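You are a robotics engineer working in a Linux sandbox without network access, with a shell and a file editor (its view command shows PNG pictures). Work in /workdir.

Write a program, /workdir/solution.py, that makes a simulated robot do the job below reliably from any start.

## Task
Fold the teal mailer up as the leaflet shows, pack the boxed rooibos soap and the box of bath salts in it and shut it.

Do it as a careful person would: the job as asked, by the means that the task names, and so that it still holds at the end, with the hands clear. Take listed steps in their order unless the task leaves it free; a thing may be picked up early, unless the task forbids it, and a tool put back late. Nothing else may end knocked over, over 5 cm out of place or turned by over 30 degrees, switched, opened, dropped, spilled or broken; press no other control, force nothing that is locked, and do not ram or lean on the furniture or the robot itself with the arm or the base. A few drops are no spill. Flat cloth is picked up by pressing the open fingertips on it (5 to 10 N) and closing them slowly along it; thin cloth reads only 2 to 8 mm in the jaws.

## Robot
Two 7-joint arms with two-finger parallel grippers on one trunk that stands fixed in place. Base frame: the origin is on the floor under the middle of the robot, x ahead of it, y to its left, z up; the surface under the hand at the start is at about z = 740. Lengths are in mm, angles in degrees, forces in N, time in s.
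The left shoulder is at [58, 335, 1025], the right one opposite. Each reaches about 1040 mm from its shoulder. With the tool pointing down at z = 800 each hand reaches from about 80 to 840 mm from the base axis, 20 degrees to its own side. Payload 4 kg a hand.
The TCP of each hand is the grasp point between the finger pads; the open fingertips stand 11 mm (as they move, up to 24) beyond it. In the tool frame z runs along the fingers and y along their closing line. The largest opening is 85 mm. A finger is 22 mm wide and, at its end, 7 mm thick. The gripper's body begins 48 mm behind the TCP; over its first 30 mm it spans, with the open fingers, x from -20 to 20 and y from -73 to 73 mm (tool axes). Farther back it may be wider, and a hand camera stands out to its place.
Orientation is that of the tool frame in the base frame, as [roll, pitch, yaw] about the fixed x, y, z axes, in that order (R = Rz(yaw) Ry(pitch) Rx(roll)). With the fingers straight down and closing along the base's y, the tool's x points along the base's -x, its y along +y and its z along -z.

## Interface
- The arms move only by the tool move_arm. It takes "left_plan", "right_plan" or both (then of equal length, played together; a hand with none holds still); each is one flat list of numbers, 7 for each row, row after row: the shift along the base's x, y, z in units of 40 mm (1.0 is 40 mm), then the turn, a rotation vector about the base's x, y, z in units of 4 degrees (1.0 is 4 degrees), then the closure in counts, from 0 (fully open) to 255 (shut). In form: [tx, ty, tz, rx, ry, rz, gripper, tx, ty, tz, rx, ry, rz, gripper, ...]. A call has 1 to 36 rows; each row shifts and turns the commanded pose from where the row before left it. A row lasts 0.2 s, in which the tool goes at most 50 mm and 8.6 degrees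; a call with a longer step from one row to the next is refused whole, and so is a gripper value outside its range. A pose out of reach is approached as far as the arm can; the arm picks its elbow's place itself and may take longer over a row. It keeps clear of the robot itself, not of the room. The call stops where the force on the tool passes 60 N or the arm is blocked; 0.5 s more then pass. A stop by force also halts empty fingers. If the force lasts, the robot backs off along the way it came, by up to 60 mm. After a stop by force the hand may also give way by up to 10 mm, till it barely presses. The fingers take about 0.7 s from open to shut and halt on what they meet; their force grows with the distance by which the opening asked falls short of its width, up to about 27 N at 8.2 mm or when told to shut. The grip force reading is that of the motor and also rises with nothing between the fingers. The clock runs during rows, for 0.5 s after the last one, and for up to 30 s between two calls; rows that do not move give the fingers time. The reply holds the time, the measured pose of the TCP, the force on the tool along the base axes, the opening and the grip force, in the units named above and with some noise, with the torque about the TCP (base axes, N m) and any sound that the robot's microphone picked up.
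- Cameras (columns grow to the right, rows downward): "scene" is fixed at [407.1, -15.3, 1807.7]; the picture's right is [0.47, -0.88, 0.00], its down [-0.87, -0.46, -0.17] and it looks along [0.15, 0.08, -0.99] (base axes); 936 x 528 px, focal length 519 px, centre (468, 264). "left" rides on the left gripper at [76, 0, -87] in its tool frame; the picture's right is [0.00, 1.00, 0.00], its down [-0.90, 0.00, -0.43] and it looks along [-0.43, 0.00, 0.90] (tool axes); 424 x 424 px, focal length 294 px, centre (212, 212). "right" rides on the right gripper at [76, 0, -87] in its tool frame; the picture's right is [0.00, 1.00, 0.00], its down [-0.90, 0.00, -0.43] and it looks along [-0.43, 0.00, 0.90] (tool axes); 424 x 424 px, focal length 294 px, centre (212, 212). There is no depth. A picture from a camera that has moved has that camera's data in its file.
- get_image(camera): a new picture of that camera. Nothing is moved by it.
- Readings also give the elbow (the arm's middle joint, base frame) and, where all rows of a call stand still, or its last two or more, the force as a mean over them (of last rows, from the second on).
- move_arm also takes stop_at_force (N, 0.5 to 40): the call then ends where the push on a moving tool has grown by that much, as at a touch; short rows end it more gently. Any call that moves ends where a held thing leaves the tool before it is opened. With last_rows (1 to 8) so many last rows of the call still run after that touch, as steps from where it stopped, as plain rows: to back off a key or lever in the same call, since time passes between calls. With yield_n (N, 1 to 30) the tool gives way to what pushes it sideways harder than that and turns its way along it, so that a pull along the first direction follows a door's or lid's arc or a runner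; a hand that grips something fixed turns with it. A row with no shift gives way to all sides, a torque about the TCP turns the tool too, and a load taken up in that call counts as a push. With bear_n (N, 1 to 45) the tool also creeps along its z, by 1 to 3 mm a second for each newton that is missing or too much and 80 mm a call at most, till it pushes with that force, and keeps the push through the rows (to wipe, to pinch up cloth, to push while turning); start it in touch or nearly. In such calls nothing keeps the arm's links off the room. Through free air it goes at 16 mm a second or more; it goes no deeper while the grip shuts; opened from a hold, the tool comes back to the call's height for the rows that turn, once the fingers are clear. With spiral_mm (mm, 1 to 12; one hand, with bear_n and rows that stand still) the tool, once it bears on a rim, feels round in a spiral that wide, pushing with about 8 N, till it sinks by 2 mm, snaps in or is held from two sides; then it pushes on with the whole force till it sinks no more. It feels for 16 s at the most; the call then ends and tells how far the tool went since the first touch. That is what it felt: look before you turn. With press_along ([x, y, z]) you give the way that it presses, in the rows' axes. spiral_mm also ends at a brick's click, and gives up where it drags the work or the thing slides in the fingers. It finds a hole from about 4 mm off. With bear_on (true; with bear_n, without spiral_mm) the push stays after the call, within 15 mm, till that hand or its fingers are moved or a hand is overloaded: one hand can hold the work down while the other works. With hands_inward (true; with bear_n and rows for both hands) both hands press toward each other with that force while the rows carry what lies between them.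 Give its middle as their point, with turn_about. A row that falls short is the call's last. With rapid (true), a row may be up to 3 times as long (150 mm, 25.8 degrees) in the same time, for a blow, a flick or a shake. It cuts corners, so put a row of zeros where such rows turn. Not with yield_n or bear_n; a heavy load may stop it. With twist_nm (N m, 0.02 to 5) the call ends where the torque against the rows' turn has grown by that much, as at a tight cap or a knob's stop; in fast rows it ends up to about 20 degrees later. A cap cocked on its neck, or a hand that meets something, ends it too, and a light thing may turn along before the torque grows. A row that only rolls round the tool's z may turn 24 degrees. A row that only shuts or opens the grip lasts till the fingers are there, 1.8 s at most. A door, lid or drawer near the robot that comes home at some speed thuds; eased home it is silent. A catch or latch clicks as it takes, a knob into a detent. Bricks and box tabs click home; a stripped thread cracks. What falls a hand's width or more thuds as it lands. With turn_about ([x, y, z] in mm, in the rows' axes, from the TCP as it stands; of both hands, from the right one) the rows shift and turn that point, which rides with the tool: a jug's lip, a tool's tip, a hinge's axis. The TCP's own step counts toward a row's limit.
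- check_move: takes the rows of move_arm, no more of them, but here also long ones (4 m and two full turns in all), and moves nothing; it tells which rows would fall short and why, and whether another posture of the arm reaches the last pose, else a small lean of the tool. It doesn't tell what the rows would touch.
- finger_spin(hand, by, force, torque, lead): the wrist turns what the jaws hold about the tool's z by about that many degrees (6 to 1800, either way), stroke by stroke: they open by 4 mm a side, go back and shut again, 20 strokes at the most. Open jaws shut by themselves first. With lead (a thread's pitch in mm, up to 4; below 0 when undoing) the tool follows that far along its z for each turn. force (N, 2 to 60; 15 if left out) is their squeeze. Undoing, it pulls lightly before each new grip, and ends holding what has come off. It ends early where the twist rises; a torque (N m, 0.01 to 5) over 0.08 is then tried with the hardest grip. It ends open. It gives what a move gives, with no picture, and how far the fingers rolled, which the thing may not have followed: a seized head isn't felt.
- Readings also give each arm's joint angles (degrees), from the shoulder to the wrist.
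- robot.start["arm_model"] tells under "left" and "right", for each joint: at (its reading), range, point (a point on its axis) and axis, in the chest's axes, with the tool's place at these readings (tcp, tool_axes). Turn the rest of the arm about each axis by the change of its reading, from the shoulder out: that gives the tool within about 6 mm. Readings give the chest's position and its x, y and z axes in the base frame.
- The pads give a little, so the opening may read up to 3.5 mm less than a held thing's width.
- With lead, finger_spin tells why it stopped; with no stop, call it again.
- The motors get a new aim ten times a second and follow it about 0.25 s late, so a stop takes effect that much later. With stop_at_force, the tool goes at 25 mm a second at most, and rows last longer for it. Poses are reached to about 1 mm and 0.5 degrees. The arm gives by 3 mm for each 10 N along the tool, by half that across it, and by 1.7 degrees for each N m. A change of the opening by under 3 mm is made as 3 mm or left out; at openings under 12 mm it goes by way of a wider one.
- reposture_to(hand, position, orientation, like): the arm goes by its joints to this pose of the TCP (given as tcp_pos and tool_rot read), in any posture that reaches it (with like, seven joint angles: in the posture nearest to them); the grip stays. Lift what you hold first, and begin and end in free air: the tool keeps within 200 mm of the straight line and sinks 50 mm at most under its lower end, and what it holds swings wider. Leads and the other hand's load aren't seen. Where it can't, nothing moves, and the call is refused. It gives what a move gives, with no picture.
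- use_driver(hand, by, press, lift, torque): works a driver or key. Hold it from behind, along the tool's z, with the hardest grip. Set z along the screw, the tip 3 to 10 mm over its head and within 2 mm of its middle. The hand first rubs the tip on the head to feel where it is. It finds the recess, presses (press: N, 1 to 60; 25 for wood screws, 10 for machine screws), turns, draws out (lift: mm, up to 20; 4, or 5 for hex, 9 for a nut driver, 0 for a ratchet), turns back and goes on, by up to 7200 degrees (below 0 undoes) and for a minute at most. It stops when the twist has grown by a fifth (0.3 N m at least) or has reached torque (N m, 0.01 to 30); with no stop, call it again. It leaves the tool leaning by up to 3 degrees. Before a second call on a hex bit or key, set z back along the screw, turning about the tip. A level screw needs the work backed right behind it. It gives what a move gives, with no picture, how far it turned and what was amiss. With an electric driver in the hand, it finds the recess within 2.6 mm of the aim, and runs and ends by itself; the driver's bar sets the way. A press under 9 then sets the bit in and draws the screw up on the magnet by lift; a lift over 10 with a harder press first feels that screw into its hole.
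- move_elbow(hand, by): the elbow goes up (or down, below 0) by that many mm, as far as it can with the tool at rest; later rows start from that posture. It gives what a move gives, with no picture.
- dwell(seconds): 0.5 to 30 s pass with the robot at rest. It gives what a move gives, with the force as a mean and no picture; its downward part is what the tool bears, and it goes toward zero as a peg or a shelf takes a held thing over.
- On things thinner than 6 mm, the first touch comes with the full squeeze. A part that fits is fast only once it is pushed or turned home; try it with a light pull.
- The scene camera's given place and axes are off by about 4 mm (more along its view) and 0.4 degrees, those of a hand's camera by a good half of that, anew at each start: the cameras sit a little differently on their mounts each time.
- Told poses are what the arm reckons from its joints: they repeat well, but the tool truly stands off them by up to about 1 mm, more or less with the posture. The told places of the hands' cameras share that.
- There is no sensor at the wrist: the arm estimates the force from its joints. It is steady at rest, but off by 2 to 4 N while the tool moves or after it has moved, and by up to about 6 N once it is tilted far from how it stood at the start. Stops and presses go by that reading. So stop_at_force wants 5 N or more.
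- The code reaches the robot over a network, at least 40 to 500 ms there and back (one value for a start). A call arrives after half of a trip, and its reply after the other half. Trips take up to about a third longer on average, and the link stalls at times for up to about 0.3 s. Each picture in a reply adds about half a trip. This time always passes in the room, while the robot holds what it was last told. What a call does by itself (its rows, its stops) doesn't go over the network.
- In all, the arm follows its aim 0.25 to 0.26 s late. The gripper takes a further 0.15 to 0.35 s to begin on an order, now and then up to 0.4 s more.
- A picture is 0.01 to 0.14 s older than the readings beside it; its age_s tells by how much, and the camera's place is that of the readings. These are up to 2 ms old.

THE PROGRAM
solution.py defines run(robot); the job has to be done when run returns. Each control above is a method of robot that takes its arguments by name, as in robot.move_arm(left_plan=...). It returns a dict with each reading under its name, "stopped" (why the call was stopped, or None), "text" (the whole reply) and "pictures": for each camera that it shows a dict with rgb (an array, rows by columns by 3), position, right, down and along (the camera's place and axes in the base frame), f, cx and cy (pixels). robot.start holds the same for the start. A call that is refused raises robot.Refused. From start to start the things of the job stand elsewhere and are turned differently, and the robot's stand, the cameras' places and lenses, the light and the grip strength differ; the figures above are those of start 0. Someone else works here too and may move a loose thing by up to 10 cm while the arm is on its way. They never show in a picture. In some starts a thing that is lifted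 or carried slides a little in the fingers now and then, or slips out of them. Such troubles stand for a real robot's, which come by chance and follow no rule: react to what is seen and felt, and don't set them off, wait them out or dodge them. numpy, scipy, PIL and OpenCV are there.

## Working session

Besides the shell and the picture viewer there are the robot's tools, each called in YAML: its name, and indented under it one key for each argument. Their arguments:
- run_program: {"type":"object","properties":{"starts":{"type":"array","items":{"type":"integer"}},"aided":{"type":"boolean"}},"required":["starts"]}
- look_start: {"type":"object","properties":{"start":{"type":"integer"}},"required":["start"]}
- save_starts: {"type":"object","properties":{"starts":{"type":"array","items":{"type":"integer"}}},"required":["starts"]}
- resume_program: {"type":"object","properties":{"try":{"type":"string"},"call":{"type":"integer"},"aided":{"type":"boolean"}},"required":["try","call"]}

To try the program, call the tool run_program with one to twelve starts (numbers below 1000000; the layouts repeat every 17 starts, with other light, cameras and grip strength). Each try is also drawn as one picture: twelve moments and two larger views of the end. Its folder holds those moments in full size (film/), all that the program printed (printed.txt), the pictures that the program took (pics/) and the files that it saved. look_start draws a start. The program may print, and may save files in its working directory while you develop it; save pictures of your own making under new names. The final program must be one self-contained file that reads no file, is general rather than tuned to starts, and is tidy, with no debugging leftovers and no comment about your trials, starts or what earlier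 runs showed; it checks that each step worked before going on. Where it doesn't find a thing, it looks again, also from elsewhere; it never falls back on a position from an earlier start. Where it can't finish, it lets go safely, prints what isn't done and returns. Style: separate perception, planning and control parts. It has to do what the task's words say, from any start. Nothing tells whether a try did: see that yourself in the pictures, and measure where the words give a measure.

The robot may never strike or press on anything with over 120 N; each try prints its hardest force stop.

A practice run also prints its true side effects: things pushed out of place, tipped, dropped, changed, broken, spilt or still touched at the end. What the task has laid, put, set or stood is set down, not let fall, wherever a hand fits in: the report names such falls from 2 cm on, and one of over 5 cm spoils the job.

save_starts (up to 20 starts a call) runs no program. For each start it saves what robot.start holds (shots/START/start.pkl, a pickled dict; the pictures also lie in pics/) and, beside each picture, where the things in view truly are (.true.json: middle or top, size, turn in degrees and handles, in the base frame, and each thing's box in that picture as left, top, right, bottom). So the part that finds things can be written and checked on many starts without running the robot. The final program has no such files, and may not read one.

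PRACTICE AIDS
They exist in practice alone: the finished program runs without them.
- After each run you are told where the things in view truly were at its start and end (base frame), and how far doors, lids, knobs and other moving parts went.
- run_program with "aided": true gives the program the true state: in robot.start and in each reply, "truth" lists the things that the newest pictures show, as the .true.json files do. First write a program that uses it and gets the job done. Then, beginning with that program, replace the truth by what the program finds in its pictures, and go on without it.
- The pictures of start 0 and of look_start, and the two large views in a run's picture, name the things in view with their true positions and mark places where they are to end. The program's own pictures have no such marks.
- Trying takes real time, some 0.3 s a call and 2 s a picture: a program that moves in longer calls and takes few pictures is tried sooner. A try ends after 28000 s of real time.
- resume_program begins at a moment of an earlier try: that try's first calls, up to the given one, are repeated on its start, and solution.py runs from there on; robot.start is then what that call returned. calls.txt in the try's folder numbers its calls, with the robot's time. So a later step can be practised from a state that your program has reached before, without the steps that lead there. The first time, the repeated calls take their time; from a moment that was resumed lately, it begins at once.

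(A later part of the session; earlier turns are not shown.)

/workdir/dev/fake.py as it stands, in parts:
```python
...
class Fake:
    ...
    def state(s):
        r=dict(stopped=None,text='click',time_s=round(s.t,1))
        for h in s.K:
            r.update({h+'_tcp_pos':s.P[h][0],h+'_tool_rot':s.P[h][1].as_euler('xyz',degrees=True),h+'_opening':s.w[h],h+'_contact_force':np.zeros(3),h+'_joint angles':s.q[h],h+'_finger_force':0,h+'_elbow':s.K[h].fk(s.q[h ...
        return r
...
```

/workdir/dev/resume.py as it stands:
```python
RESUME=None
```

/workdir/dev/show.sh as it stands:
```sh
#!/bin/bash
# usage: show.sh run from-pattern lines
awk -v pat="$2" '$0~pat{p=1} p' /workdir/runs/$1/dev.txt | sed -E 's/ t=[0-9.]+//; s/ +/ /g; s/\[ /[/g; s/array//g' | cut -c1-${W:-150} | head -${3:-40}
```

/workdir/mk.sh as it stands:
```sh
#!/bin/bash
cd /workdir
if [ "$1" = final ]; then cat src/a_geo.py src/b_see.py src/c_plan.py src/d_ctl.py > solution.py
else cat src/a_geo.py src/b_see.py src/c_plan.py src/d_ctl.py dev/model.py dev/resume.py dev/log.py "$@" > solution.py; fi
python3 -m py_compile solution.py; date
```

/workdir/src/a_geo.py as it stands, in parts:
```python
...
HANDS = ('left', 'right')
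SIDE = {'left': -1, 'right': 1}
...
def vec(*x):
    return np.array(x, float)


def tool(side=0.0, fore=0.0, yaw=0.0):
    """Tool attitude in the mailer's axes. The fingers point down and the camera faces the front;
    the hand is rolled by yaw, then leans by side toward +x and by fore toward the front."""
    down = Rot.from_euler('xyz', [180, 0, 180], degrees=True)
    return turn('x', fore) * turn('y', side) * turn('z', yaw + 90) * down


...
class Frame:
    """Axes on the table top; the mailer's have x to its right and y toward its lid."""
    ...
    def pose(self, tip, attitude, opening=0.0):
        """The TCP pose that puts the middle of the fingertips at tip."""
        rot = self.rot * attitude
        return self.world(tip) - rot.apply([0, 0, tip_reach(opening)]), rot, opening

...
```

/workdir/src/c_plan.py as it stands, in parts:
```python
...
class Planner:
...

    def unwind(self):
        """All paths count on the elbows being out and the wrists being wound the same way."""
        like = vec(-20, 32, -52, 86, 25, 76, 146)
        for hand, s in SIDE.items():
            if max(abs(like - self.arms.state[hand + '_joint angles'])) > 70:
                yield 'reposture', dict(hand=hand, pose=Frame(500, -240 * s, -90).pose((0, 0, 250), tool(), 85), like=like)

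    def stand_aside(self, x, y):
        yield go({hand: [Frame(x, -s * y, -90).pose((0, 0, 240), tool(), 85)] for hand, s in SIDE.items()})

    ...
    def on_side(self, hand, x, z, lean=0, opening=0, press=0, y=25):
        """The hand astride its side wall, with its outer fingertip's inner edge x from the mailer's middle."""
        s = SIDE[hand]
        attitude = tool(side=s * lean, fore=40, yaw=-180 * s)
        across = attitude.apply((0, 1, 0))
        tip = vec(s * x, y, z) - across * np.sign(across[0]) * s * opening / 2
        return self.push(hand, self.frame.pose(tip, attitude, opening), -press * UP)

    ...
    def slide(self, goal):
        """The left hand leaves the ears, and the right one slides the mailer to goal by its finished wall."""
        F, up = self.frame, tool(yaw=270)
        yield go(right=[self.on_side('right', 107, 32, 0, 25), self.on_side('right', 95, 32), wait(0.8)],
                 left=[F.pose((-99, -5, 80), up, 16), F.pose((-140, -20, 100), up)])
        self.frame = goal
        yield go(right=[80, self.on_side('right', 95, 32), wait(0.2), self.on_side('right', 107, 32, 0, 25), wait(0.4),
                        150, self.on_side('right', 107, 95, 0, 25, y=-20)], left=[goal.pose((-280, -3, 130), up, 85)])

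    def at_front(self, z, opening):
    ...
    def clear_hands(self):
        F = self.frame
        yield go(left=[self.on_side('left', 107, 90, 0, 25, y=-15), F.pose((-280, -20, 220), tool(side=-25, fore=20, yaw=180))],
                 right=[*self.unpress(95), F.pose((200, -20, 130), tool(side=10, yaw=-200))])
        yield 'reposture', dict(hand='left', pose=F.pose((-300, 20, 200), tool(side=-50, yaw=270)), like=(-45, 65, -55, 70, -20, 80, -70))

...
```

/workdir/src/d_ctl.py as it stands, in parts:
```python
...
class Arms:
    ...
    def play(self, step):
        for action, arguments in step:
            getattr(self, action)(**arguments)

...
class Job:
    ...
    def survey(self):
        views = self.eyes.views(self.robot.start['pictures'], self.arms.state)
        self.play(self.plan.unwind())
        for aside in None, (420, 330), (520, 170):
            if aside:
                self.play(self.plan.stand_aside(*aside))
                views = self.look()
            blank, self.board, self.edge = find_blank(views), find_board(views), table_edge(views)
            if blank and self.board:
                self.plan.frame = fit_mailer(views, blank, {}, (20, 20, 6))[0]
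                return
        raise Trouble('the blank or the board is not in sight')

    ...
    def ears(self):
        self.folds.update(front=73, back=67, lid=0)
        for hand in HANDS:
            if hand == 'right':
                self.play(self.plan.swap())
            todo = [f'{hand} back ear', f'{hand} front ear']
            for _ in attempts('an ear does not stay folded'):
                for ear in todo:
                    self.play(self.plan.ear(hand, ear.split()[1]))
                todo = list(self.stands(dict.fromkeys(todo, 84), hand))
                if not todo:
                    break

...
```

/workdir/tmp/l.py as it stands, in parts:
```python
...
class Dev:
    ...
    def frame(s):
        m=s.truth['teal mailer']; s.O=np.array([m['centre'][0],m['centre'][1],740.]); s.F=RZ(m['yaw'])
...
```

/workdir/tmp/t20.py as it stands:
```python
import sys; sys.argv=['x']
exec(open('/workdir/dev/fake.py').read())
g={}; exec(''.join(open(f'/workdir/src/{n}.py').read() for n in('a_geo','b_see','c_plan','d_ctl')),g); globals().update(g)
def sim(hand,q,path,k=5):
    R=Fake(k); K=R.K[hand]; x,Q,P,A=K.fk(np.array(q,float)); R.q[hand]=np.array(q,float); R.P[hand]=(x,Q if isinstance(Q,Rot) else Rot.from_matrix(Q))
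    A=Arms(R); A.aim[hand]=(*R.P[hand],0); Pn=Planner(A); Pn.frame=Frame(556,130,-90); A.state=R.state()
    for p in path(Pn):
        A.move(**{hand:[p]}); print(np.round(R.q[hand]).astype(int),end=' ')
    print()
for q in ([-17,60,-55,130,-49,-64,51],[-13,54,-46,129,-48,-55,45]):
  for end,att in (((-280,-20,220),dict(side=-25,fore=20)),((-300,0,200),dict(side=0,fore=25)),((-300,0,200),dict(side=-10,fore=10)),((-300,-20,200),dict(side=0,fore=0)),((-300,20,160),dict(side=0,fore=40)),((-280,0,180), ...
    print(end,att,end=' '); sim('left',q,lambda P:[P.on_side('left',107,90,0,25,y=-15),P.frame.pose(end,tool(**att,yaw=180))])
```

```bash
cd /workdir && python3 - <<'E'
p='src/c_plan.py'; s=open(p).read()
old=s[s.index("    def unwind(self):"):s.index("    def stand_aside")]
new='''    def unwind(self, hand):
        """The paths count on the elbow being out and the wrist being wound this way. Call it with the hand well clear."""
        like = vec(-20, 32, -52, 86, 25, 76, 146)
        if max(abs(like - self.arms.state[hand + '_joint angles'])) > 70:
            yield 'reposture', dict(hand=hand, pose=Frame(500, -240 * SIDE[hand], -90).pose((0, 0, 250), tool(), 85), like=like)

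'''
s=s.replace(old,new)
s=s.replace("""                        150, self.on_side('right', 107, 95, 0, 25, y=-20)], left=[goal.pose((-280, -3, 130), up, 85)])
""","""                        150, self.on_side('right', 107, 95, 0, 25, y=-20), 220, goal.pose((350, 0, 200), tool(fore=25, yaw=-180), 44)],
                 left=[goal.pose((-280, -3, 130), up, 85)])
        yield from self.unwind('right')
""")
s=s.replace("F.pose((-280, -20, 220), tool(side=-25, fore=20, yaw=180))],","F.pose((-300, 20, 160), tool(fore=40, yaw=180))],")
open(p,'w').write(s)
p='src/d_ctl.py'; s=open(p).read()
s=s.replace("        self.play(self.plan.unwind())\n","        for hand in HANDS:\n            self.play(self.plan.unwind(hand))\n")
open(p,'w').write(s)
E
cat >> tmp/t20.py <<'E'
print()
for q in ([47,40,-12,107,-98,-39,56],[24,52,-51,106,-84,-67,55],[16,66,-73,105,106,88,-121]):
  for end,att in (((350,0,200),dict(fore=25)),((350,0,180),dict(fore=40)),((350,0,200),dict(fore=25,side=20))):
    print(end,att,end=' '); sim('right',q,lambda P:[P.frame.pose(end,tool(**att,yaw=-180))])
E
python3 tmp/t20.py | awk 'f; /^$/{f=1}'; V="pinch_front slide" python3 dev/fake.py 0 5 2>&1 | tail -40
```

```text
(350, 0, 200) {'fore': 25} [ -31   36  -73  109 -116  -54  110] 
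(350, 0, 180) {'fore': 40} [-19  25 -52 126 -83 -34  71] 
(350, 0, 200) {'fore': 25, 'side': 20} [ -51   48  -86  112 -120  -42  127] 
(350, 0, 200) {'fore': 25} [ -32   38  -76  108 -114  -56  109] 
(350, 0, 180) {'fore': 40} [-22  27 -57 126 -83 -37  72] 
(350, 0, 200) {'fore': 25, 'side': 20} [ -51   49  -87  112 -119  -43  126] 
(350, 0, 200) {'fore': 25} [-24  27 -57 109  52  44 -61] 
(350, 0, 180) {'fore': 40} [ -20   26  -54  126   97   35 -108] 
(350, 0, 200) {'fore': 25, 'side': 20} [-49  37 -73 112  41  31 -38] 
  !! slide left short 0 margin J4=39 [ -30   35  -43  106   31   51 -117]
  !! slide right short 0 margin J7=48 [  38   58  -38   94   94   61 -127]
  !! slide left short 0 margin J4=44 [ -35   41  -42   91   30   60 -106]
  !! slide right short 0 margin J4=31 [-23  25 -55 111  50  41 -60]
  !! pinch_front right short 0 margin J6=43 [ 11  49 -44  83  30  54 -78]
  !! pinch_front right short 0 margin J7=30 [  20   54  -34   83   22   38 -145]
  !! roll_side left short 0 margin J4=12 [ -6  49 -35 131 -43 -49  35]
  !! clear_hands left short 0 margin J4=8 [-48  24 -37 128 -21  -6  40]
  !! pinch_front right short 0 margin J6=55 [ 12  48 -42  83  28  54 -77]
  !! pinch_front right short 0 margin J7=30 [  20   54  -34   83   22   38 -145]
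The mailer is folded, packed and shut.
0 time 363
  !! slide left short 0 margin J4=40 [ -37   36  -43  105   31   51 -110]
  !! slide right short 0 margin J7=54 [  44   61  -36   83   89   62 -121]
  !! slide left short 0 margin J4=47 [ -35   41  -42   91   30   60 -106]
  !! slide right short 0 margin J4=31 [-23  25 -55 110  50  41 -60]
  !! pinch_front right short 0 margin J6=43 [ 11  49 -44  83  30  54 -78]
  !! pinch_front right short 0 margin J7=30 [  20   54  -34   83   22   38 -145]
  !! roll_side left short 0 margin J4=12 [ -6  49 -35 131 -43 -49  35]
  !! clear_hands left short 0 margin J4=8 [-48  24 -37 127 -21  -6  40]
  !! pinch_front right short 0 margin J6=55 [ 12  48 -42  83  28  54 -77]
  !! pinch_front right short 0 margin J7=30 [  20   54  -34   83   22   38 -145]
The mailer is folded, packed and shut.
5 time 373
```

```bash
cd /workdir && ./mk.sh
```

```text
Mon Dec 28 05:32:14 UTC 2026
```

run_program:
  starts: [2,4]
  aided: true

```text
start 2: the program ran to its end; ended at 499 s after 165 calls; force stops 0; side effects: none; picture: runs/061_start2/film.png
truly, at the start (base frame, mm): teal mailer middle [593.0, 250.0, 741.0], turned -78.0 degrees; boxed rooibos soap middle [536.0, -72.0, 757.0], turned -121.0 degrees; teal mailer inside top [597.0, 251.0, 743.0], turned -78.0 degrees; box of bath salts middle [615.0, -119.0, 757.0], turned -121.0 degrees; toiletries board middle [576.0, -95.0, 744.0], turned -121.0 degrees; teal mailer left front ear middle [482.0, 351.0, 741.0], turned to -0.0 degrees (shut 90.0, open 0.0); teal mailer left wall top middle [560.0, 411.0, 741.0], turned to 0.0 degrees (shut 90.0, open 0.0); teal mailer left outer wall middle [567.0, 377.0, 741.0], turned to -0.0 degrees (shut 90.0, open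 0.0); teal mailer left inner wall middle [554.0, 445.0, 741.0], turned to 0.0 degrees (shut 90.0, open 0.0); teal mailer front wall middle [505.0, 232.0, 741.0], turned to 0.0 degrees (shut 90.0, open 0.0); teal mailer left back ear middle [657.0, 386.0, 741.0], turned to 0.0 degrees (shut 90.0, open 0.0); teal mailer right inner wall middle [633.0, 55.0, 741.0], turned to 0.0 degrees (shut 90.0, open 0.0); teal mailer right wall top middle [627.0, 88.0, 741.0], turned to 0.0 degrees (shut 90.0, open 0.0); teal mailer right front ear middle [530.0, 113.0, 741.0], turned to -0.0 degrees (shut 90.0, open 0.0); teal mailer back wall middle [682.0, 268.0, 741.0], turned to -0.0 degrees (shut 90.0, open 0.0); teal mailer right outer wall middle [620.0, 123.0, 741.0], turned to -0.0 degrees (shut 90.0, open 0.0)
truly, at the end (base frame, mm): teal mailer middle [560.0, 140.0, 741.0], turned -90.0 degrees; toiletries board middle [576.0, -95.0, 744.0], turned -121.0 degrees; teal mailer right wall top middle [560.0, 45.0, 805.0], turned to 88.3 degrees (shut 90.0, open 0.0); teal mailer left wall top middle [559.0, 236.0, 804.0], turned to 92.9 degrees (shut 90.0, open 0.0); teal mailer right outer wall middle [560.0, 42.0, 773.0], turned to 89.6 degrees (shut 90.0, open 0.0); teal mailer right lid wing middle [560.0, 54.0, 780.0], turned to 90.9 degrees (shut 90.0, open 0.0); teal mailer left outer wall middle [559.0, 239.0, 773.0], turned to 89.6 degrees (shut 90.0, open 0.0); teal mailer left inner wall middle [559.0, 232.0, 773.0], turned to 86.5 degrees (shut 90.0, open 0.0); teal mailer back wall middle [618.0, 141.0, 773.0], turned to 91.2 degrees (shut 90.0, open 0.0); teal mailer lid middle [560.0, 140.0, 803.0], turned to 89.8 degrees (shut 90.0, open 0.0); teal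 mailer tuck flap middle [503.0, 140.0, 774.0], turned to 89.9 degrees (shut 90.0, open 0.0); teal mailer front wall middle [500.0, 140.0, 773.0], turned to 89.1 degrees (shut 90.0, open 0.0); mailer leaflet middle [1016.0, 142.0, 873.0], turned -80.0 degrees
truly, parts that move: teal mailer left front ear turns from 90 (shut) to 0 (open) degrees: -0 at the start, -2.8 to 147.8 on the way, 89.5 at the end; teal mailer left wall top turns from 90 (shut) to 0 (open) degrees: 0 at the start, -1.5 to 93.9 on the way, 92.9 at the end; teal mailer left outer wall turns from 90 (shut) to 0 (open) degrees: -0 at the start, -0.3 to 90.5 on the way, 89.6 at the end; teal mailer left inner wall turns from 90 (shut) to 0 (open) degrees: 0 at the start, 0 to 123.5 on the way, 86.5 at the end; teal mailer front wall turns from 90 (shut) to 0 (open) degrees: 0 at the start, 0 to 136.4 on the way, 89.1 at the end; teal mailer left back ear turns from 90 (shut) to 0 (open) degrees: 0 at the start, -1.6 to 150.1 on the way, 89.5 at the end; teal mailer right inner wall turns from 90 (shut) to 0 (open) degrees: 0 at the start, 0 to 131 on the way, 91.1 at the end; teal mailer right wall top turns from 90 (shut) to 0 (open) degrees: 0 at the start, -1.8 to 90.9 on the way, 88.3 at the end
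The mailer is folded, packed and shut.

start 4: the program ran to its end; ended at 536 s after 175 calls; force stops 0; side effects: none; picture: runs/061_start4/film.png
truly, at the start (base frame, mm): teal mailer middle [530.0, 194.0, 741.0], turned -100.0 degrees; boxed rooibos soap middle [513.0, -184.0, 757.0], turned 35.0 degrees; teal mailer inside top [533.0, 193.0, 743.0], turned -100.0 degrees; box of bath salts middle [461.0, -108.0, 757.0], turned 35.0 degrees; toiletries board middle [487.0, -146.0, 744.0], turned 35.0 degrees; teal mailer right inner wall middle [495.0, -2.0, 741.0], turned to 0.0 degrees (shut 90.0, open 0.0); teal mailer right wall top middle [501.0, 32.0, 741.0], turned to 0.0 degrees (shut 90.0, open 0.0); teal mailer front wall middle [441.0, 210.0, 741.0], turned to 0.0 degrees (shut 90.0, open 0.0); teal mailer left front ear middle [463.0, 329.0, 741.0], turned to -0.0 degrees (shut 90.0, open 0.0); teal mailer left outer wall middle [552.0, 322.0, 741.0], turned to -0.0 degrees (shut 90.0, open 0.0); teal mailer right outer wall middle [507.0, 66.0, 741.0], turned to -0.0 degrees (shut 90.0, open 0.0); teal mailer right back ear middle [596.0, 59.0, 741.0], turned to 0.0 degrees (shut 90.0, open 0.0); teal mailer back wall middle [619.0, 178.0, 741.0], turned to -0.0 degrees (shut 90.0, open 0.0); teal mailer left wall top middle [558.0, 356.0, 741.0], turned to 0.0 degrees (shut 90.0, open 0.0); teal mailer right front ear middle [420.0, 91.0, 741.0], turned to -0.0 degrees (shut 90.0, open 0.0); teal mailer left back ear middle [639.0, 298.0, 741.0], turned to 0.0 degrees (shut 90.0, open 0.0)
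truly, at the end (base frame, mm): teal mailer right wall top middle [554.0, 34.0, 805.0], turned to 88.3 degrees (shut 90.0, open 0.0); teal mailer right outer wall middle [554.0, 31.0, 773.0], turned to 89.6 degrees (shut 90.0, open 0.0); teal mailer left wall top middle [553.0, 224.0, 804.0], turned to 92.0 degrees (shut 90.0, open 0.0); teal mailer right lid wing middle [554.0, 43.0, 780.0], turned to 92.4 degrees (shut 90.0, open 0.0); teal mailer left outer wall middle [553.0, 228.0, 773.0], turned to 89.6 degrees (shut 90.0, open 0.0); teal mailer left inner wall middle [553.0, 221.0, 773.0], turned to 87.3 degrees (shut 90.0, open 0.0); toiletries board middle [487.0, -145.0, 744.0], turned 35.0 degrees; teal mailer back wall middle [612.0, 130.0, 773.0], turned to 91.1 degrees (shut 90.0, open 0.0); teal mailer lid middle [554.0, 129.0, 804.0], turned to 89.6 degrees (shut 90.0, open 0.0); teal mailer tuck flap middle [497.0, 129.0, 775.0], turned to 90.0 degrees (shut 90.0, open 0.0); teal mailer front wall middle [494.0, 129.0, 773.0], turned to 89.2 degrees (shut 90.0, open 0.0); mailer leaflet middle [974.0, 165.0, 873.0], turned -90.0 degrees; small orange t-shirt middle [862.0, 596.0, 773.0], its own corners (two of the hem, then the upper outer ends) [[797.0, 590.0, 741.0], [845.0, 593.0, 741.0], [896.0, 496.0, 741.0], [808.0, 669.0, 741.0]], the middle of its top edge [942.0, 583.0, 742.0], 19% lying open
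truly, parts that move: teal mailer right inner wall turns from 90 (shut) to 0 (open) degrees: 0 at the start, 0 to 128.7 on the way, 91.1 at the end; teal mailer right wall top turns from 90 (shut) to 0 (open) degrees: 0 at the start, -1.6 to 90.7 on the way, 88.3 at the end; teal mailer front wall turns from 90 (shut) to 0 (open) degrees: 0 at the start, 0 to 135.9 on the way, 89.2 at the end; teal mailer left front ear turns from 90 (shut) to 0 (open) degrees: -0 at the start, -2.1 to 147.6 on the way, 89.5 at the end; teal mailer left outer wall turns from 90 (shut) to 0 (open) degrees: -0 at the start, -0.1 to 90.5 on the way, 89.6 at the end; teal mailer right outer wall turns from 90 (shut) to 0 (open) degrees: -0 at the start, -0.1 to 90.6 on the way, 89.6 at the end; teal mailer right back ear turns from 90 (shut) to 0 (open) degrees: 0 at the start, -1.3 to 146 on the way, 89.5 at the end; teal mailer back wall turns from 90 (shut) to 0 (open) degrees: -0 at the start, -0 to 135.2 on the way, 91.1 at the end
The mailer is folded, packed and shut.
```

```bash
cd /workdir; cat > dev/sum.sh <<'E'
#!/bin/bash
# sum.sh run : steps, looks and texts
awk '/^step/{printf "%s ", $2; next} /^   #/{next} /fit_mailer/{ if(ENVIRON["FM"]) print "\n"$0; next} /search|fold_seen .* None|reposture|row 1.\]$/{next} /^  see/{print "\n"$0; next} {print "\n"$0}' /workdir/runs/$1/dev.txt | sed -E 's/ +/ /g; s/\[ /[/g; s/array//g' | grep -v '^ *$' | cut -c1-${W:-210}
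E
chmod +x dev/sum.sh; dev/sum.sh 061_start4
```

```text
unwind unwind 
 find_board (([484., -146.]), 36) 0.1s
hover 
 see #4 []
drag 
 see #10 []
front_wall 
 see #19 fw=78 []
 see #22 fw=78 []
raise_lid back_wall 
 see #35 bw=74 fw=78 lid=-2 []
ear ear 
 see #41 bw=67 fw=73 lbe=84 lfe=83 lid=-2 []
swap ear ear 
 see #50 bw=67 fw=72 lbe=84 lfe=83 lid=-2 rbe=84 rfe=84 []
crease_side pinch_side raise_side 
 see #60 bw=67 fw=72 lbe=84 lfe=83 lid=-2 rbe=84 rfe=84 riw=39 row=43 []
clamp_ears roll_side press_side ease_side press_side ease_side press_side ease_side 
 TXT 72 ['heard: click, click']
press_side leave_side slide 
 see #80 bw=88 fw=88 lbe=83 lfe=83 lid=-5 []
pinch_front leave_front hold_right crease_side 
 TXT 91 ['stopped in row 4 (left hand): the held thing left the tool; the commanded pose is now the measured one']
pinch_side raise_side 
 see #98 bw=88 fw=88 lbe=84 lfe=84 liw=41 low=42 lid=-5 row=90 rwt=89 []
roll_side press_side 
 TXT 102 ['heard: click, click']
leave_side clear_hands look_down 
 see #108 lbe=90 lfe=90 liw=87 low=90 lwt=92 lid=-4 row=90 rwt=89 [('soap', ([310.6, -45.2, 17. ]), 124, 0), ('salts', ([234. , -96.3, 17. ]), 124, 0)]
 find_carton soap [512. -182.] err [0.3 2.2] 0.0 0.1s
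over_carton 
 see #110 fw=89 lbe=90 lfe=90 liw=87 low=90 lwt=92 lid=-4 rwt=89 [('soap', ([310.6, -45.2, 17. ]), 124, 0), ('salts', ([234. , -96.3, 17. ]), 124, 0)]
 find_carton soap [516. -182.] err [3.6 -0.1] 0.0 0.1s
 fit_carton soap foot 8.0 err [1.2 0.5] -0.0 share 1.00 0.0s
 fit_carton soap foot 0 err [0.4 -0.9] 1.9 share 0.57 0.0s
feel_down 
 TXT 112 ["stopped in row 12 (right hand): the force on the tool changed by as much as was asked; the commanded pose now lies on the row's line, as far along as the tool got"]
grasp bring 
 see #117 bw=89 fw=89 lid=-4 rbe=90 rfe=90 riw=91 row=90 rwt=89 [('soap', ([204.9, -21.9, 49. ]), -90, 0), ('salts', ([234. , -96.3, 17. ]), 124, 0)]
over_mailer 
 see #119 bw=89 fw=89 lfe=90 liw=87 low=90 lwt=92 lid=-4 riw=91 row=90 rwt=89 [('soap', ([-29.8, 4.9, 87. ]), -90, 4), ('salts', ([234. , -96.3, 17. ]), 124, 0)]
 fit_held [0.1 -0.5 0.4] share 1.00 true (([0.3, 0.1, -0.6]), 4) 0.1s
lower 
 TXT 120 ["stopped in row 28 (right hand): the force on the tool changed by as much as was asked; the commanded pose now lies on the row's line, as far along as the tool got"]
back_out leave_mailer look_down 
 see #124 liw=87 low=90 lwt=92 rbe=90 rfe=90 riw=91 row=90 rwt=89 [('soap', ([-29.8, 5.9, 12. ]), -91, 0), ('salts', ([234. , -96.3, 17. ]), 124, 0)]
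 find_carton salts None err None 0.1s
look_down 
 see #126 bw=89 fw=89 lid=-4 rbe=90 rfe=90 riw=91 row=90 rwt=89 [('soap', ([-29.8, 5.9, 12. ]), -91, 0), ('salts', ([234. , -96.3, 17. ]), 124, 0)]
 find_carton salts [460. -110.] err [-2. -1.1] 0.0 0.1s
over_carton 
 see #128 fw=89 low=90 lwt=92 lid=-4 rbe=90 rfe=90 riw=91 row=90 rwt=89 [('soap', ([-29.8, 5.9, 12. ]), -91, 0), ('salts', ([234. , -96.3, 17. ]), 124, 0)]
 find_carton salts [460. -110.] err [-2. -1.1] 0.0 0.1s
 fit_carton salts foot 8.0 err [-0.7 0. ] 0.1 share 0.99 0.0s
 fit_carton salts foot 0 err [-2.8 0.2] -0.2 share 1.00 0.0s
feel_down 
 TXT 130 ["stopped in row 12 (right hand): the force on the tool changed by as much as was asked; the commanded pose now lies on the row's line, as far along as the tool got"]
grasp bring 
 see #135 bw=89 fw=89 lid=-4 rbe=90 rfe=90 riw=91 row=90 rwt=89 [('soap', ([-29.8, 5.9, 12. ]), -91, 0), ('salts', ([205.8, -26. , 48. ]), -90, 0)]
over_mailer 
 see #137 bw=89 fw=89 liw=87 lwt=92 lid=-4 rbe=90 rfe=90 riw=91 row=90 rwt=89 [('soap', ([-29.8, 5.9, 12. ]), -91, 0), ('salts', ([32.2, 1.2, 86. ]), -90, 4)]
 fit_held [-1.9 -1.4 -0.5] share 1.00 true (([-2.3, -0. , -1.5]), 4) 0.0s
lower 
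 TXT 138 ["stopped in row 27 (right hand): the force on the tool changed by as much as was asked; the commanded pose now lies on the row's line, as far along as the tool got"]
back_out leave_mailer 
 see #145 bw=89 fw=89 lid=-4 rbe=90 rfe=90 riw=91 row=90 rwt=89 [('soap', ([-34.8, 6. , 12. ]), -90, 0), ('salts', ([33.2, 2.2, 12. ]), -91, 0)]
pinch_front leave_front turn_to_tuck pinch_tuck bend_tuck wing 
 see #158 bw=90 fw=90 liw=87 llw=92 low=90 lwt=92 lid=-4 riw=91 row=90 rwt=88 tf=51 [('soap', ([-33.6, 5.5, 12. ]), -90, 0), ('salts', ([34.4, 1.7, 12. ]), -90, 0)]
pinch_tuck pass_tuck wing 
 see #165 bw=90 liw=87 llw=92 low=90 lwt=92 lid=-5 riw=91 rlw=92 row=90 rwt=88 tf=52 [('soap', ([-32.6, 4.5, 12. ]), -91, 0), ('salts', ([35.4, -0.3, 12. ]), 269, 0)]
shut_lid 
 TXT 169 ['stopped in row 1 (left hand): the held thing left the tool; the commanded pose is now the measured one']
 see #175 bw=91 fw=89 liw=87 low=90 lwt=92 lid=90 rlw=92 row=90 rwt=88 tf=90 []
The mailer is folded, packed and shut.
```

View /workdir/runs/061_start4/film.png

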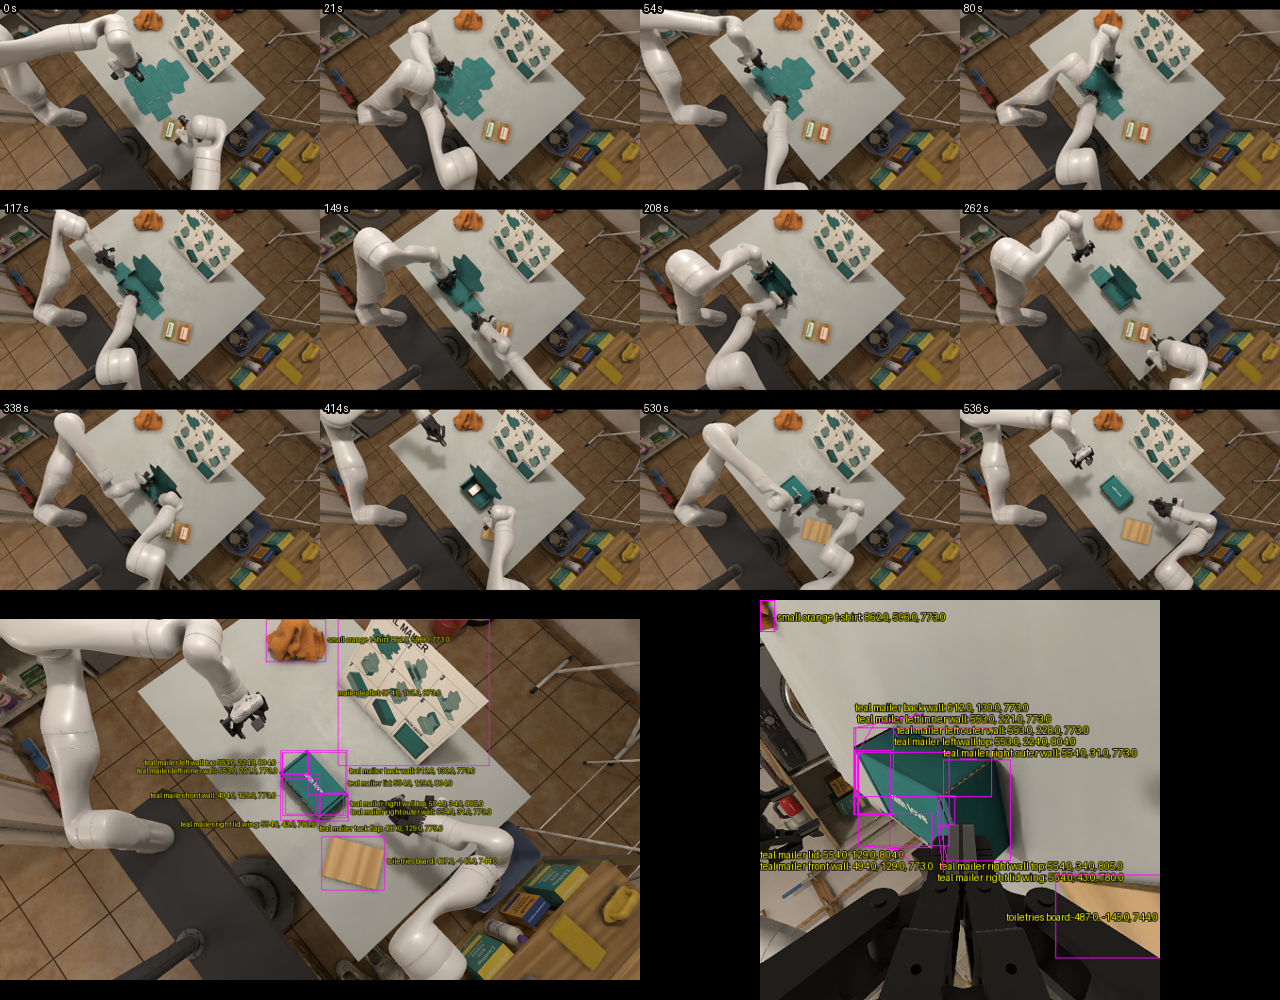

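```bash
cd /workdir && dev/sum.sh 061_start2 | grep -v "^ see\|find_carton\|fit_carton" | tr '\n' ' ' | cut -c1-2500; echo; echo; W=170 dev/show.sh 061_start4 "step clamp_ears" 36; for r in 061_start2 060_start0 060_start5; do echo == $r; W=170 dev/show.sh $r "step clamp_ears" 17; done
```

```text
unwind unwind   find_board (([576., -98.]), 60) 0.1s hover  drag  front_wall  raise_lid back_wall  ear ear  swap ear ear  crease_side pinch_side raise_side  clamp_ears roll_side press_side   TXT 68 ['heard: click, click'] leave_side slide  pinch_front leave_front hold_right crease_side pinch_side raise_side  roll_side press_side   TXT 96 ['heard: click, click'] leave_side clear_hands look_down  over_carton  feel_down   TXT 105 ["stopped in row 12 (right hand): the force on the tool changed by as much as was asked; the commanded pose now lies on the row's line, as far along as the tool got"] grasp bring  over_mailer   fit_held [3.1 5.5 -3.1] share 1.00 true (([2.3, -0.5, 6.7]), 4) 0.1s lower   TXT 113 ["stopped in row 28 (right hand): the force on the tool changed by as much as was asked; the commanded pose now lies on the row's line, as far along as the tool got"] back_out leave_mailer look_down  over_carton  feel_down   TXT 121 ["stopped in row 12 (right hand): the force on the tool changed by as much as was asked; the commanded pose now lies on the row's line, as far along as the tool got"] grasp bring  over_mailer   fit_held [1.6 0.1 -1.1] share 1.00 true (([2.2, -1.9, -0.3]), 4) 0.1s lower   TXT 129 ["stopped in row 27 (right hand): the force on the tool changed by as much as was asked; the commanded pose now lies on the row's line, as far along as the tool got"] back_out leave_mailer  pinch_front leave_front turn_to_tuck pinch_tuck bend_tuck wing  pinch_tuck pass_tuck wing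  shut_lid  The mailer is folded, packed and shut. 


step clamp_ears #60
 #61 l [-100.1 -0.1 68.6] e [-1.1 -0.1 -0.6] F [-0.7 -0.1 0.9] w 68.8 [25 35 38 113 -31 43 -59]
 #62 l [-99.3 -0.3 47.8] e [-0.6 1.5 2.8] F [0.7 -0.3 9.3] w 15.6 [24 36 36 114 -33 40 -57]
step roll_side #62
 #63 r [107.8 6.6 72.4] e [1. -0.2 1.6] F [1.7 2.6 -0.9] w 80.4 [17 56 -34 124 1 -47 -6]
 #64 r [78.6 18.8 63.1] e [0.1 0.1 2.6] F [2.1 1.4 0.3] w 45.6 [50 46 -9 112 -41 -29 1]
 #65 r [93.7 25.5 37.7] e [-1.4 0.3 9.6] F [2.5 -1.4 12. ] w 12.0 [69 52 6 91 -117 -36 61]
 #66 l [-99.5 -1.6 69.2] e [-0.7 0.3 -0.8] F [-0.4 -0.7 0.8] w 14.8 [25 33 38 113 -30 43 -59]
step press_side #66
 #67 r [94.6 24.8 18.5] e [-5.5 5.5 32.6] F [5. -1.2 44.4] w 9.6 [70 54 8 92 -115 -33 58]
step ease_side #67
 #68 r [95.9 25.3 22.5] e [0.8 0.3 0.6] F [3.3 -0.1 -3.1] w 9.2 [69 53 6 92 -116 -35 60]
step press_side #68
 #69 r [96. 25.8 20. ] e [-4.2 6.4 33.8] F [7.6 -2. 45.8] w 9.6 [71 54 9 92 -115 -33 57]
step ease_side #69
 #70 r [96.4 24.9 22.6] e [1.4 -0.2 0.6] F [1.2 1.2 -2.6] w 9.2 [70 53 7 92 -116 -34 60]
step press_side #70
 #71 r [95.9 25.3 19.7] e [-4.2 5.9 33.4] F [5.4 0.3 44.6] w 9.6 [70 54 8 92 -114 -33 56]
step ease_side #71
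 #72 r [96.6 25.9 22.8] e [1.6 0.8 0.8] F [1.5 1. -2.6] w 9.6 [69 53 6 92 -115 -35 59]
 TXT 72 ['heard: click, click']
step press_side #72
 #73 r [96.6 25.4 17. ] e [-3.4 6.1 30.9] F [3.9 0.3 42. ] w 9.6 [71 54 9 93 -114 -32 56]
step leave_side #73
 #74 r [96.1 25.8 31. ] e [1.6 0.8 1. ] F [1.9 -0.5 -1.9] w 24.8 [69 52 6 92 -117 -35 61]
step slide #74
 #75 l [-140.8 -20. 99.4] e [-0.9 -0. -0.6] F [0.5 -0.8 1.3] w 0.0 [22 29 41 114 -26 46 -56]
 #75 r [96. 26.3 32.4] e [1. 1.2 0.6] F [2.5 0.1 -1.9] w 9.6 [69 52 6 92 -117 -36 62]
 #76 l [-280.8 -2.9 129.4] e [-0.8 0.1 -0.7] F [0.2 -2.6 2. ] w 85.2 [15 38 40 93 -27 59 -57]
 #76 r [350.6 0.3 201.4] e [0.6 0.3 1.3] F [1.9 0.6 -2.9] w 44.4 [3 16 -18 112 -154 -31 141]
 reposture
 #77 r [370.2 -44.9 238.5] e [20.2 -35.5 40.5] F [0.6 -0.2 -2.1] w 44.4 [-21 30 -52 87 24 75 146]
 see #80 bw=88 fw=88 lbe=83 lfe=83 lid=-5 []
 fit_mailer ['s', 'l', 'r'] was [-2. -5.] -0.1 now [0.4 5.2] 0.6 share 0.98 moved [2.4 10.2] 0.7 0.6s
step pinch_front #80
 #81 r [100.1 -45.3 100.1] e [0.1 -0.3 -0. ] F [1.5 0.5 -3.1] w 44.4 [55 46 39 83 -42 61 -24]
== 061_start2
step clamp_ears #61
 #62 l [-100. 1.1 67.6] e [-1. 1.1 -1.5] F [0.2 -0.2 2.1] w 68.7 [15 36 29 106 -24 44 -63]
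 #63 l [-100.1 0. 46.9] e [-1.5 2.1 2.2] F [-2. -2.6 7.2] w 18.3 [14 38 28 106 -26 42 -62]
step roll_side #63
 #64 r [106.9 6.9 71. ] e [0.1 0.1 0.2] F [1.9 -0.1 0.3] w 80.4 [13 61 -41 115 -4 -41 3]
 #65 r [77.6 18.8 61.9] e [-1.1 0.3 1.2] F [1.3 -1.6 0.6] w 47.6 [47 49 -11 103 -48 -26 11]
 #66 r [89.4 26.7 39. ] e [-5.1 1.6 10.9] F [-2. 1.4 15.2] w 14.8 [63 55 0 82 -117 -40 68]
 #67 l [-99.7 -1.6 68.7] e [-1. 0.6 -1. ] F [-1.6 -0.8 1.6] w 16.8 [15 36 30 106 -24 45 -63]
step press_side #67
 #68 r [94.3 24.5 16.5] e [-6.9 5.9 33.8] F [2.8 -1.6 45.3] w 9.7 [63 57 0 82 -116 -38 64]
 TXT 68 ['heard: click, click']
step leave_side #68
 #69 r [94.5 25.5 30.2] e [-0.1 0.5 0.1] F [-0.1 -0.3 -0.7] w 25.2 [62 56 -1 82 -116 -41 67]
step slide #69
 #70 l [-140.6 -19.7 99.3] e [-0.7 0.4 -0.7] F [-2.6 -0.5 0. ] w 0.0 [11 31 32 106 -21 49 -60]
 #70 r [94.7 25.5 31.9] e [-0.3 0.4 0.1] F [1.5 -2.7 -2.8] w 9.7 [62 56 -2 82 -116 -41 67]
 #71 l [-281.4 -2. 129.2] e [-1.4 1.1 -0.9] F [-0.8 -0.3 2.7] w 85.3 [9 37 31 92 -21 58 -61]
== 060_start0
step clamp_ears #60
 #61 l [-98.9 0.9 69.2] e [0.1 1. -0. ] F [0.7 -1.6 1.1] w 68.9 [24 37 30 104 -25 46 -70]
 #62 l [-99.5 -0.4 47.9] e [-0.6 1.6 3.3] F [0.4 -0.9 8.5] w 16.5 [23 38 29 106 -26 42 -69]
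step roll_side #62
 #63 r [108.4 7.2 70.8] e [1.6 0.4 0. ] F [-2.8 -0.9 3.2] w 80.3 [2 62 -45 123 -2 -44 8]
 #64 r [79.6 18.8 61.3] e [1. 0. 0.7] F [-2.6 -1.1 2.6] w 45.5 [33 48 -24 114 -41 -36 12]
 #65 r [93.9 24.7 32.9] e [-0.9 -0.4 4.9] F [1.6 -1.3 11. ] w 11.7 [53 52 -12 95 -99 -43 53]
 #66 l [-98.6 -1.8 69.2] e [0.3 0.3 -0.3] F [-1.7 -1.8 -1.6] w 15.2 [24 36 30 105 -24 46 -70]
step press_side #66
 #67 r [96.6 24.3 16.2] e [-3.6 6.1 31.5] F [4.5 -0.4 49.2] w 9.7 [53 54 -11 95 -97 -42 50]
 TXT 67 ['heard: click, click']
step leave_side #67
 #68 r [95.6 24.7 28.8] e [1.1 -0.3 -1.2] F [2.1 1.2 0.8] w 25.3 [53 52 -12 94 -99 -43 53]
step slide #68
 #69 l [-140.1 -18.9 99.5] e [-0.2 1.1 -0.5] F [-0.5 -1.2 -0.6] w 0.0 [21 31 32 106 -22 48 -67]
 #69 r [96.3 25.4 30.8] e [1.3 0.2 -1. ] F [0.7 0.8 0.1] w 9.7 [52 52 -12 94 -99 -43 54]
 #70 l [-280.2 -2.3 129.9] e [-0.2 0.7 -0.2] F [-0. -2.4 0.5] w 85.1 [11 36 32 93 -22 57 -61]
== 060_start5
step clamp_ears #61
 #62 l [-98.3 0.1 69.1] e [0.6 0.1 -0.1] F [-1.3 -0.6 -0.2] w 68.9 [20 37 35 106 -29 46 -60]
 #63 l [-98.7 -0.6 47.5] e [-0. 1.4 2.9] F [-1. 1.7 6.1] w 15.1 [19 39 34 107 -30 44 -59]
step roll_side #63
 #64 r [108. 6.3 71.2] e [1.3 -0.5 0.5] F [0.3 -0.2 1.2] w 79.9 [1 76 -64 116 -21 -47 38]
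 #65 r [79.7 18.3 61.6] e [1. -0.3 0.9] F [-0.6 -1.5 2.2] w 47.3 [22 62 -53 104 -54 -53 42]
 #66 r [94.4 24.1 34.8] e [-0.3 -1. 6.8] F [-0.1 -3.2 10.5] w 11.5 [39 66 -47 84 -83 -70 59]
 #67 l [-97.9 -1.7 69.7] e [0.8 0.4 0.1] F [0.8 0.9 0.1] w 15.6 [21 36 36 106 -28 47 -60]
step press_side #67
 #68 r [96.7 24.4 16.8] e [-4.2 5.9 34.1] F [5.3 0.6 45.8] w 9.6 [39 67 -46 84 -82 -69 56]
 TXT 68 ['heard: click, click']
step leave_side #68
 #69 r [95. 24.6 29.7] e [0.5 -0.3 -0.3] F [-0.7 -0.4 -0.7] w 24.7 [39 66 -47 82 -84 -71 60]
step slide #69
 #70 l [-139. -19.9 99.8] e [1. 0.2 -0.2] F [-0.5 0.3 0.5] w 0.0 [17 32 38 107 -25 50 -57]
 #70 r [96. 24.8 32. ] e [1. -0.3 0.2] F [0.3 -0.4 -1.1] w 9.6 [39 66 -47 83 -84 -71 60]
 #71 l [-279.2 -2.9 129.7] e [0.8 0.1 -0.4] F [-0.3 0. -0.4] w 85.2 [14 37 37 93 -25 58 -58]
```

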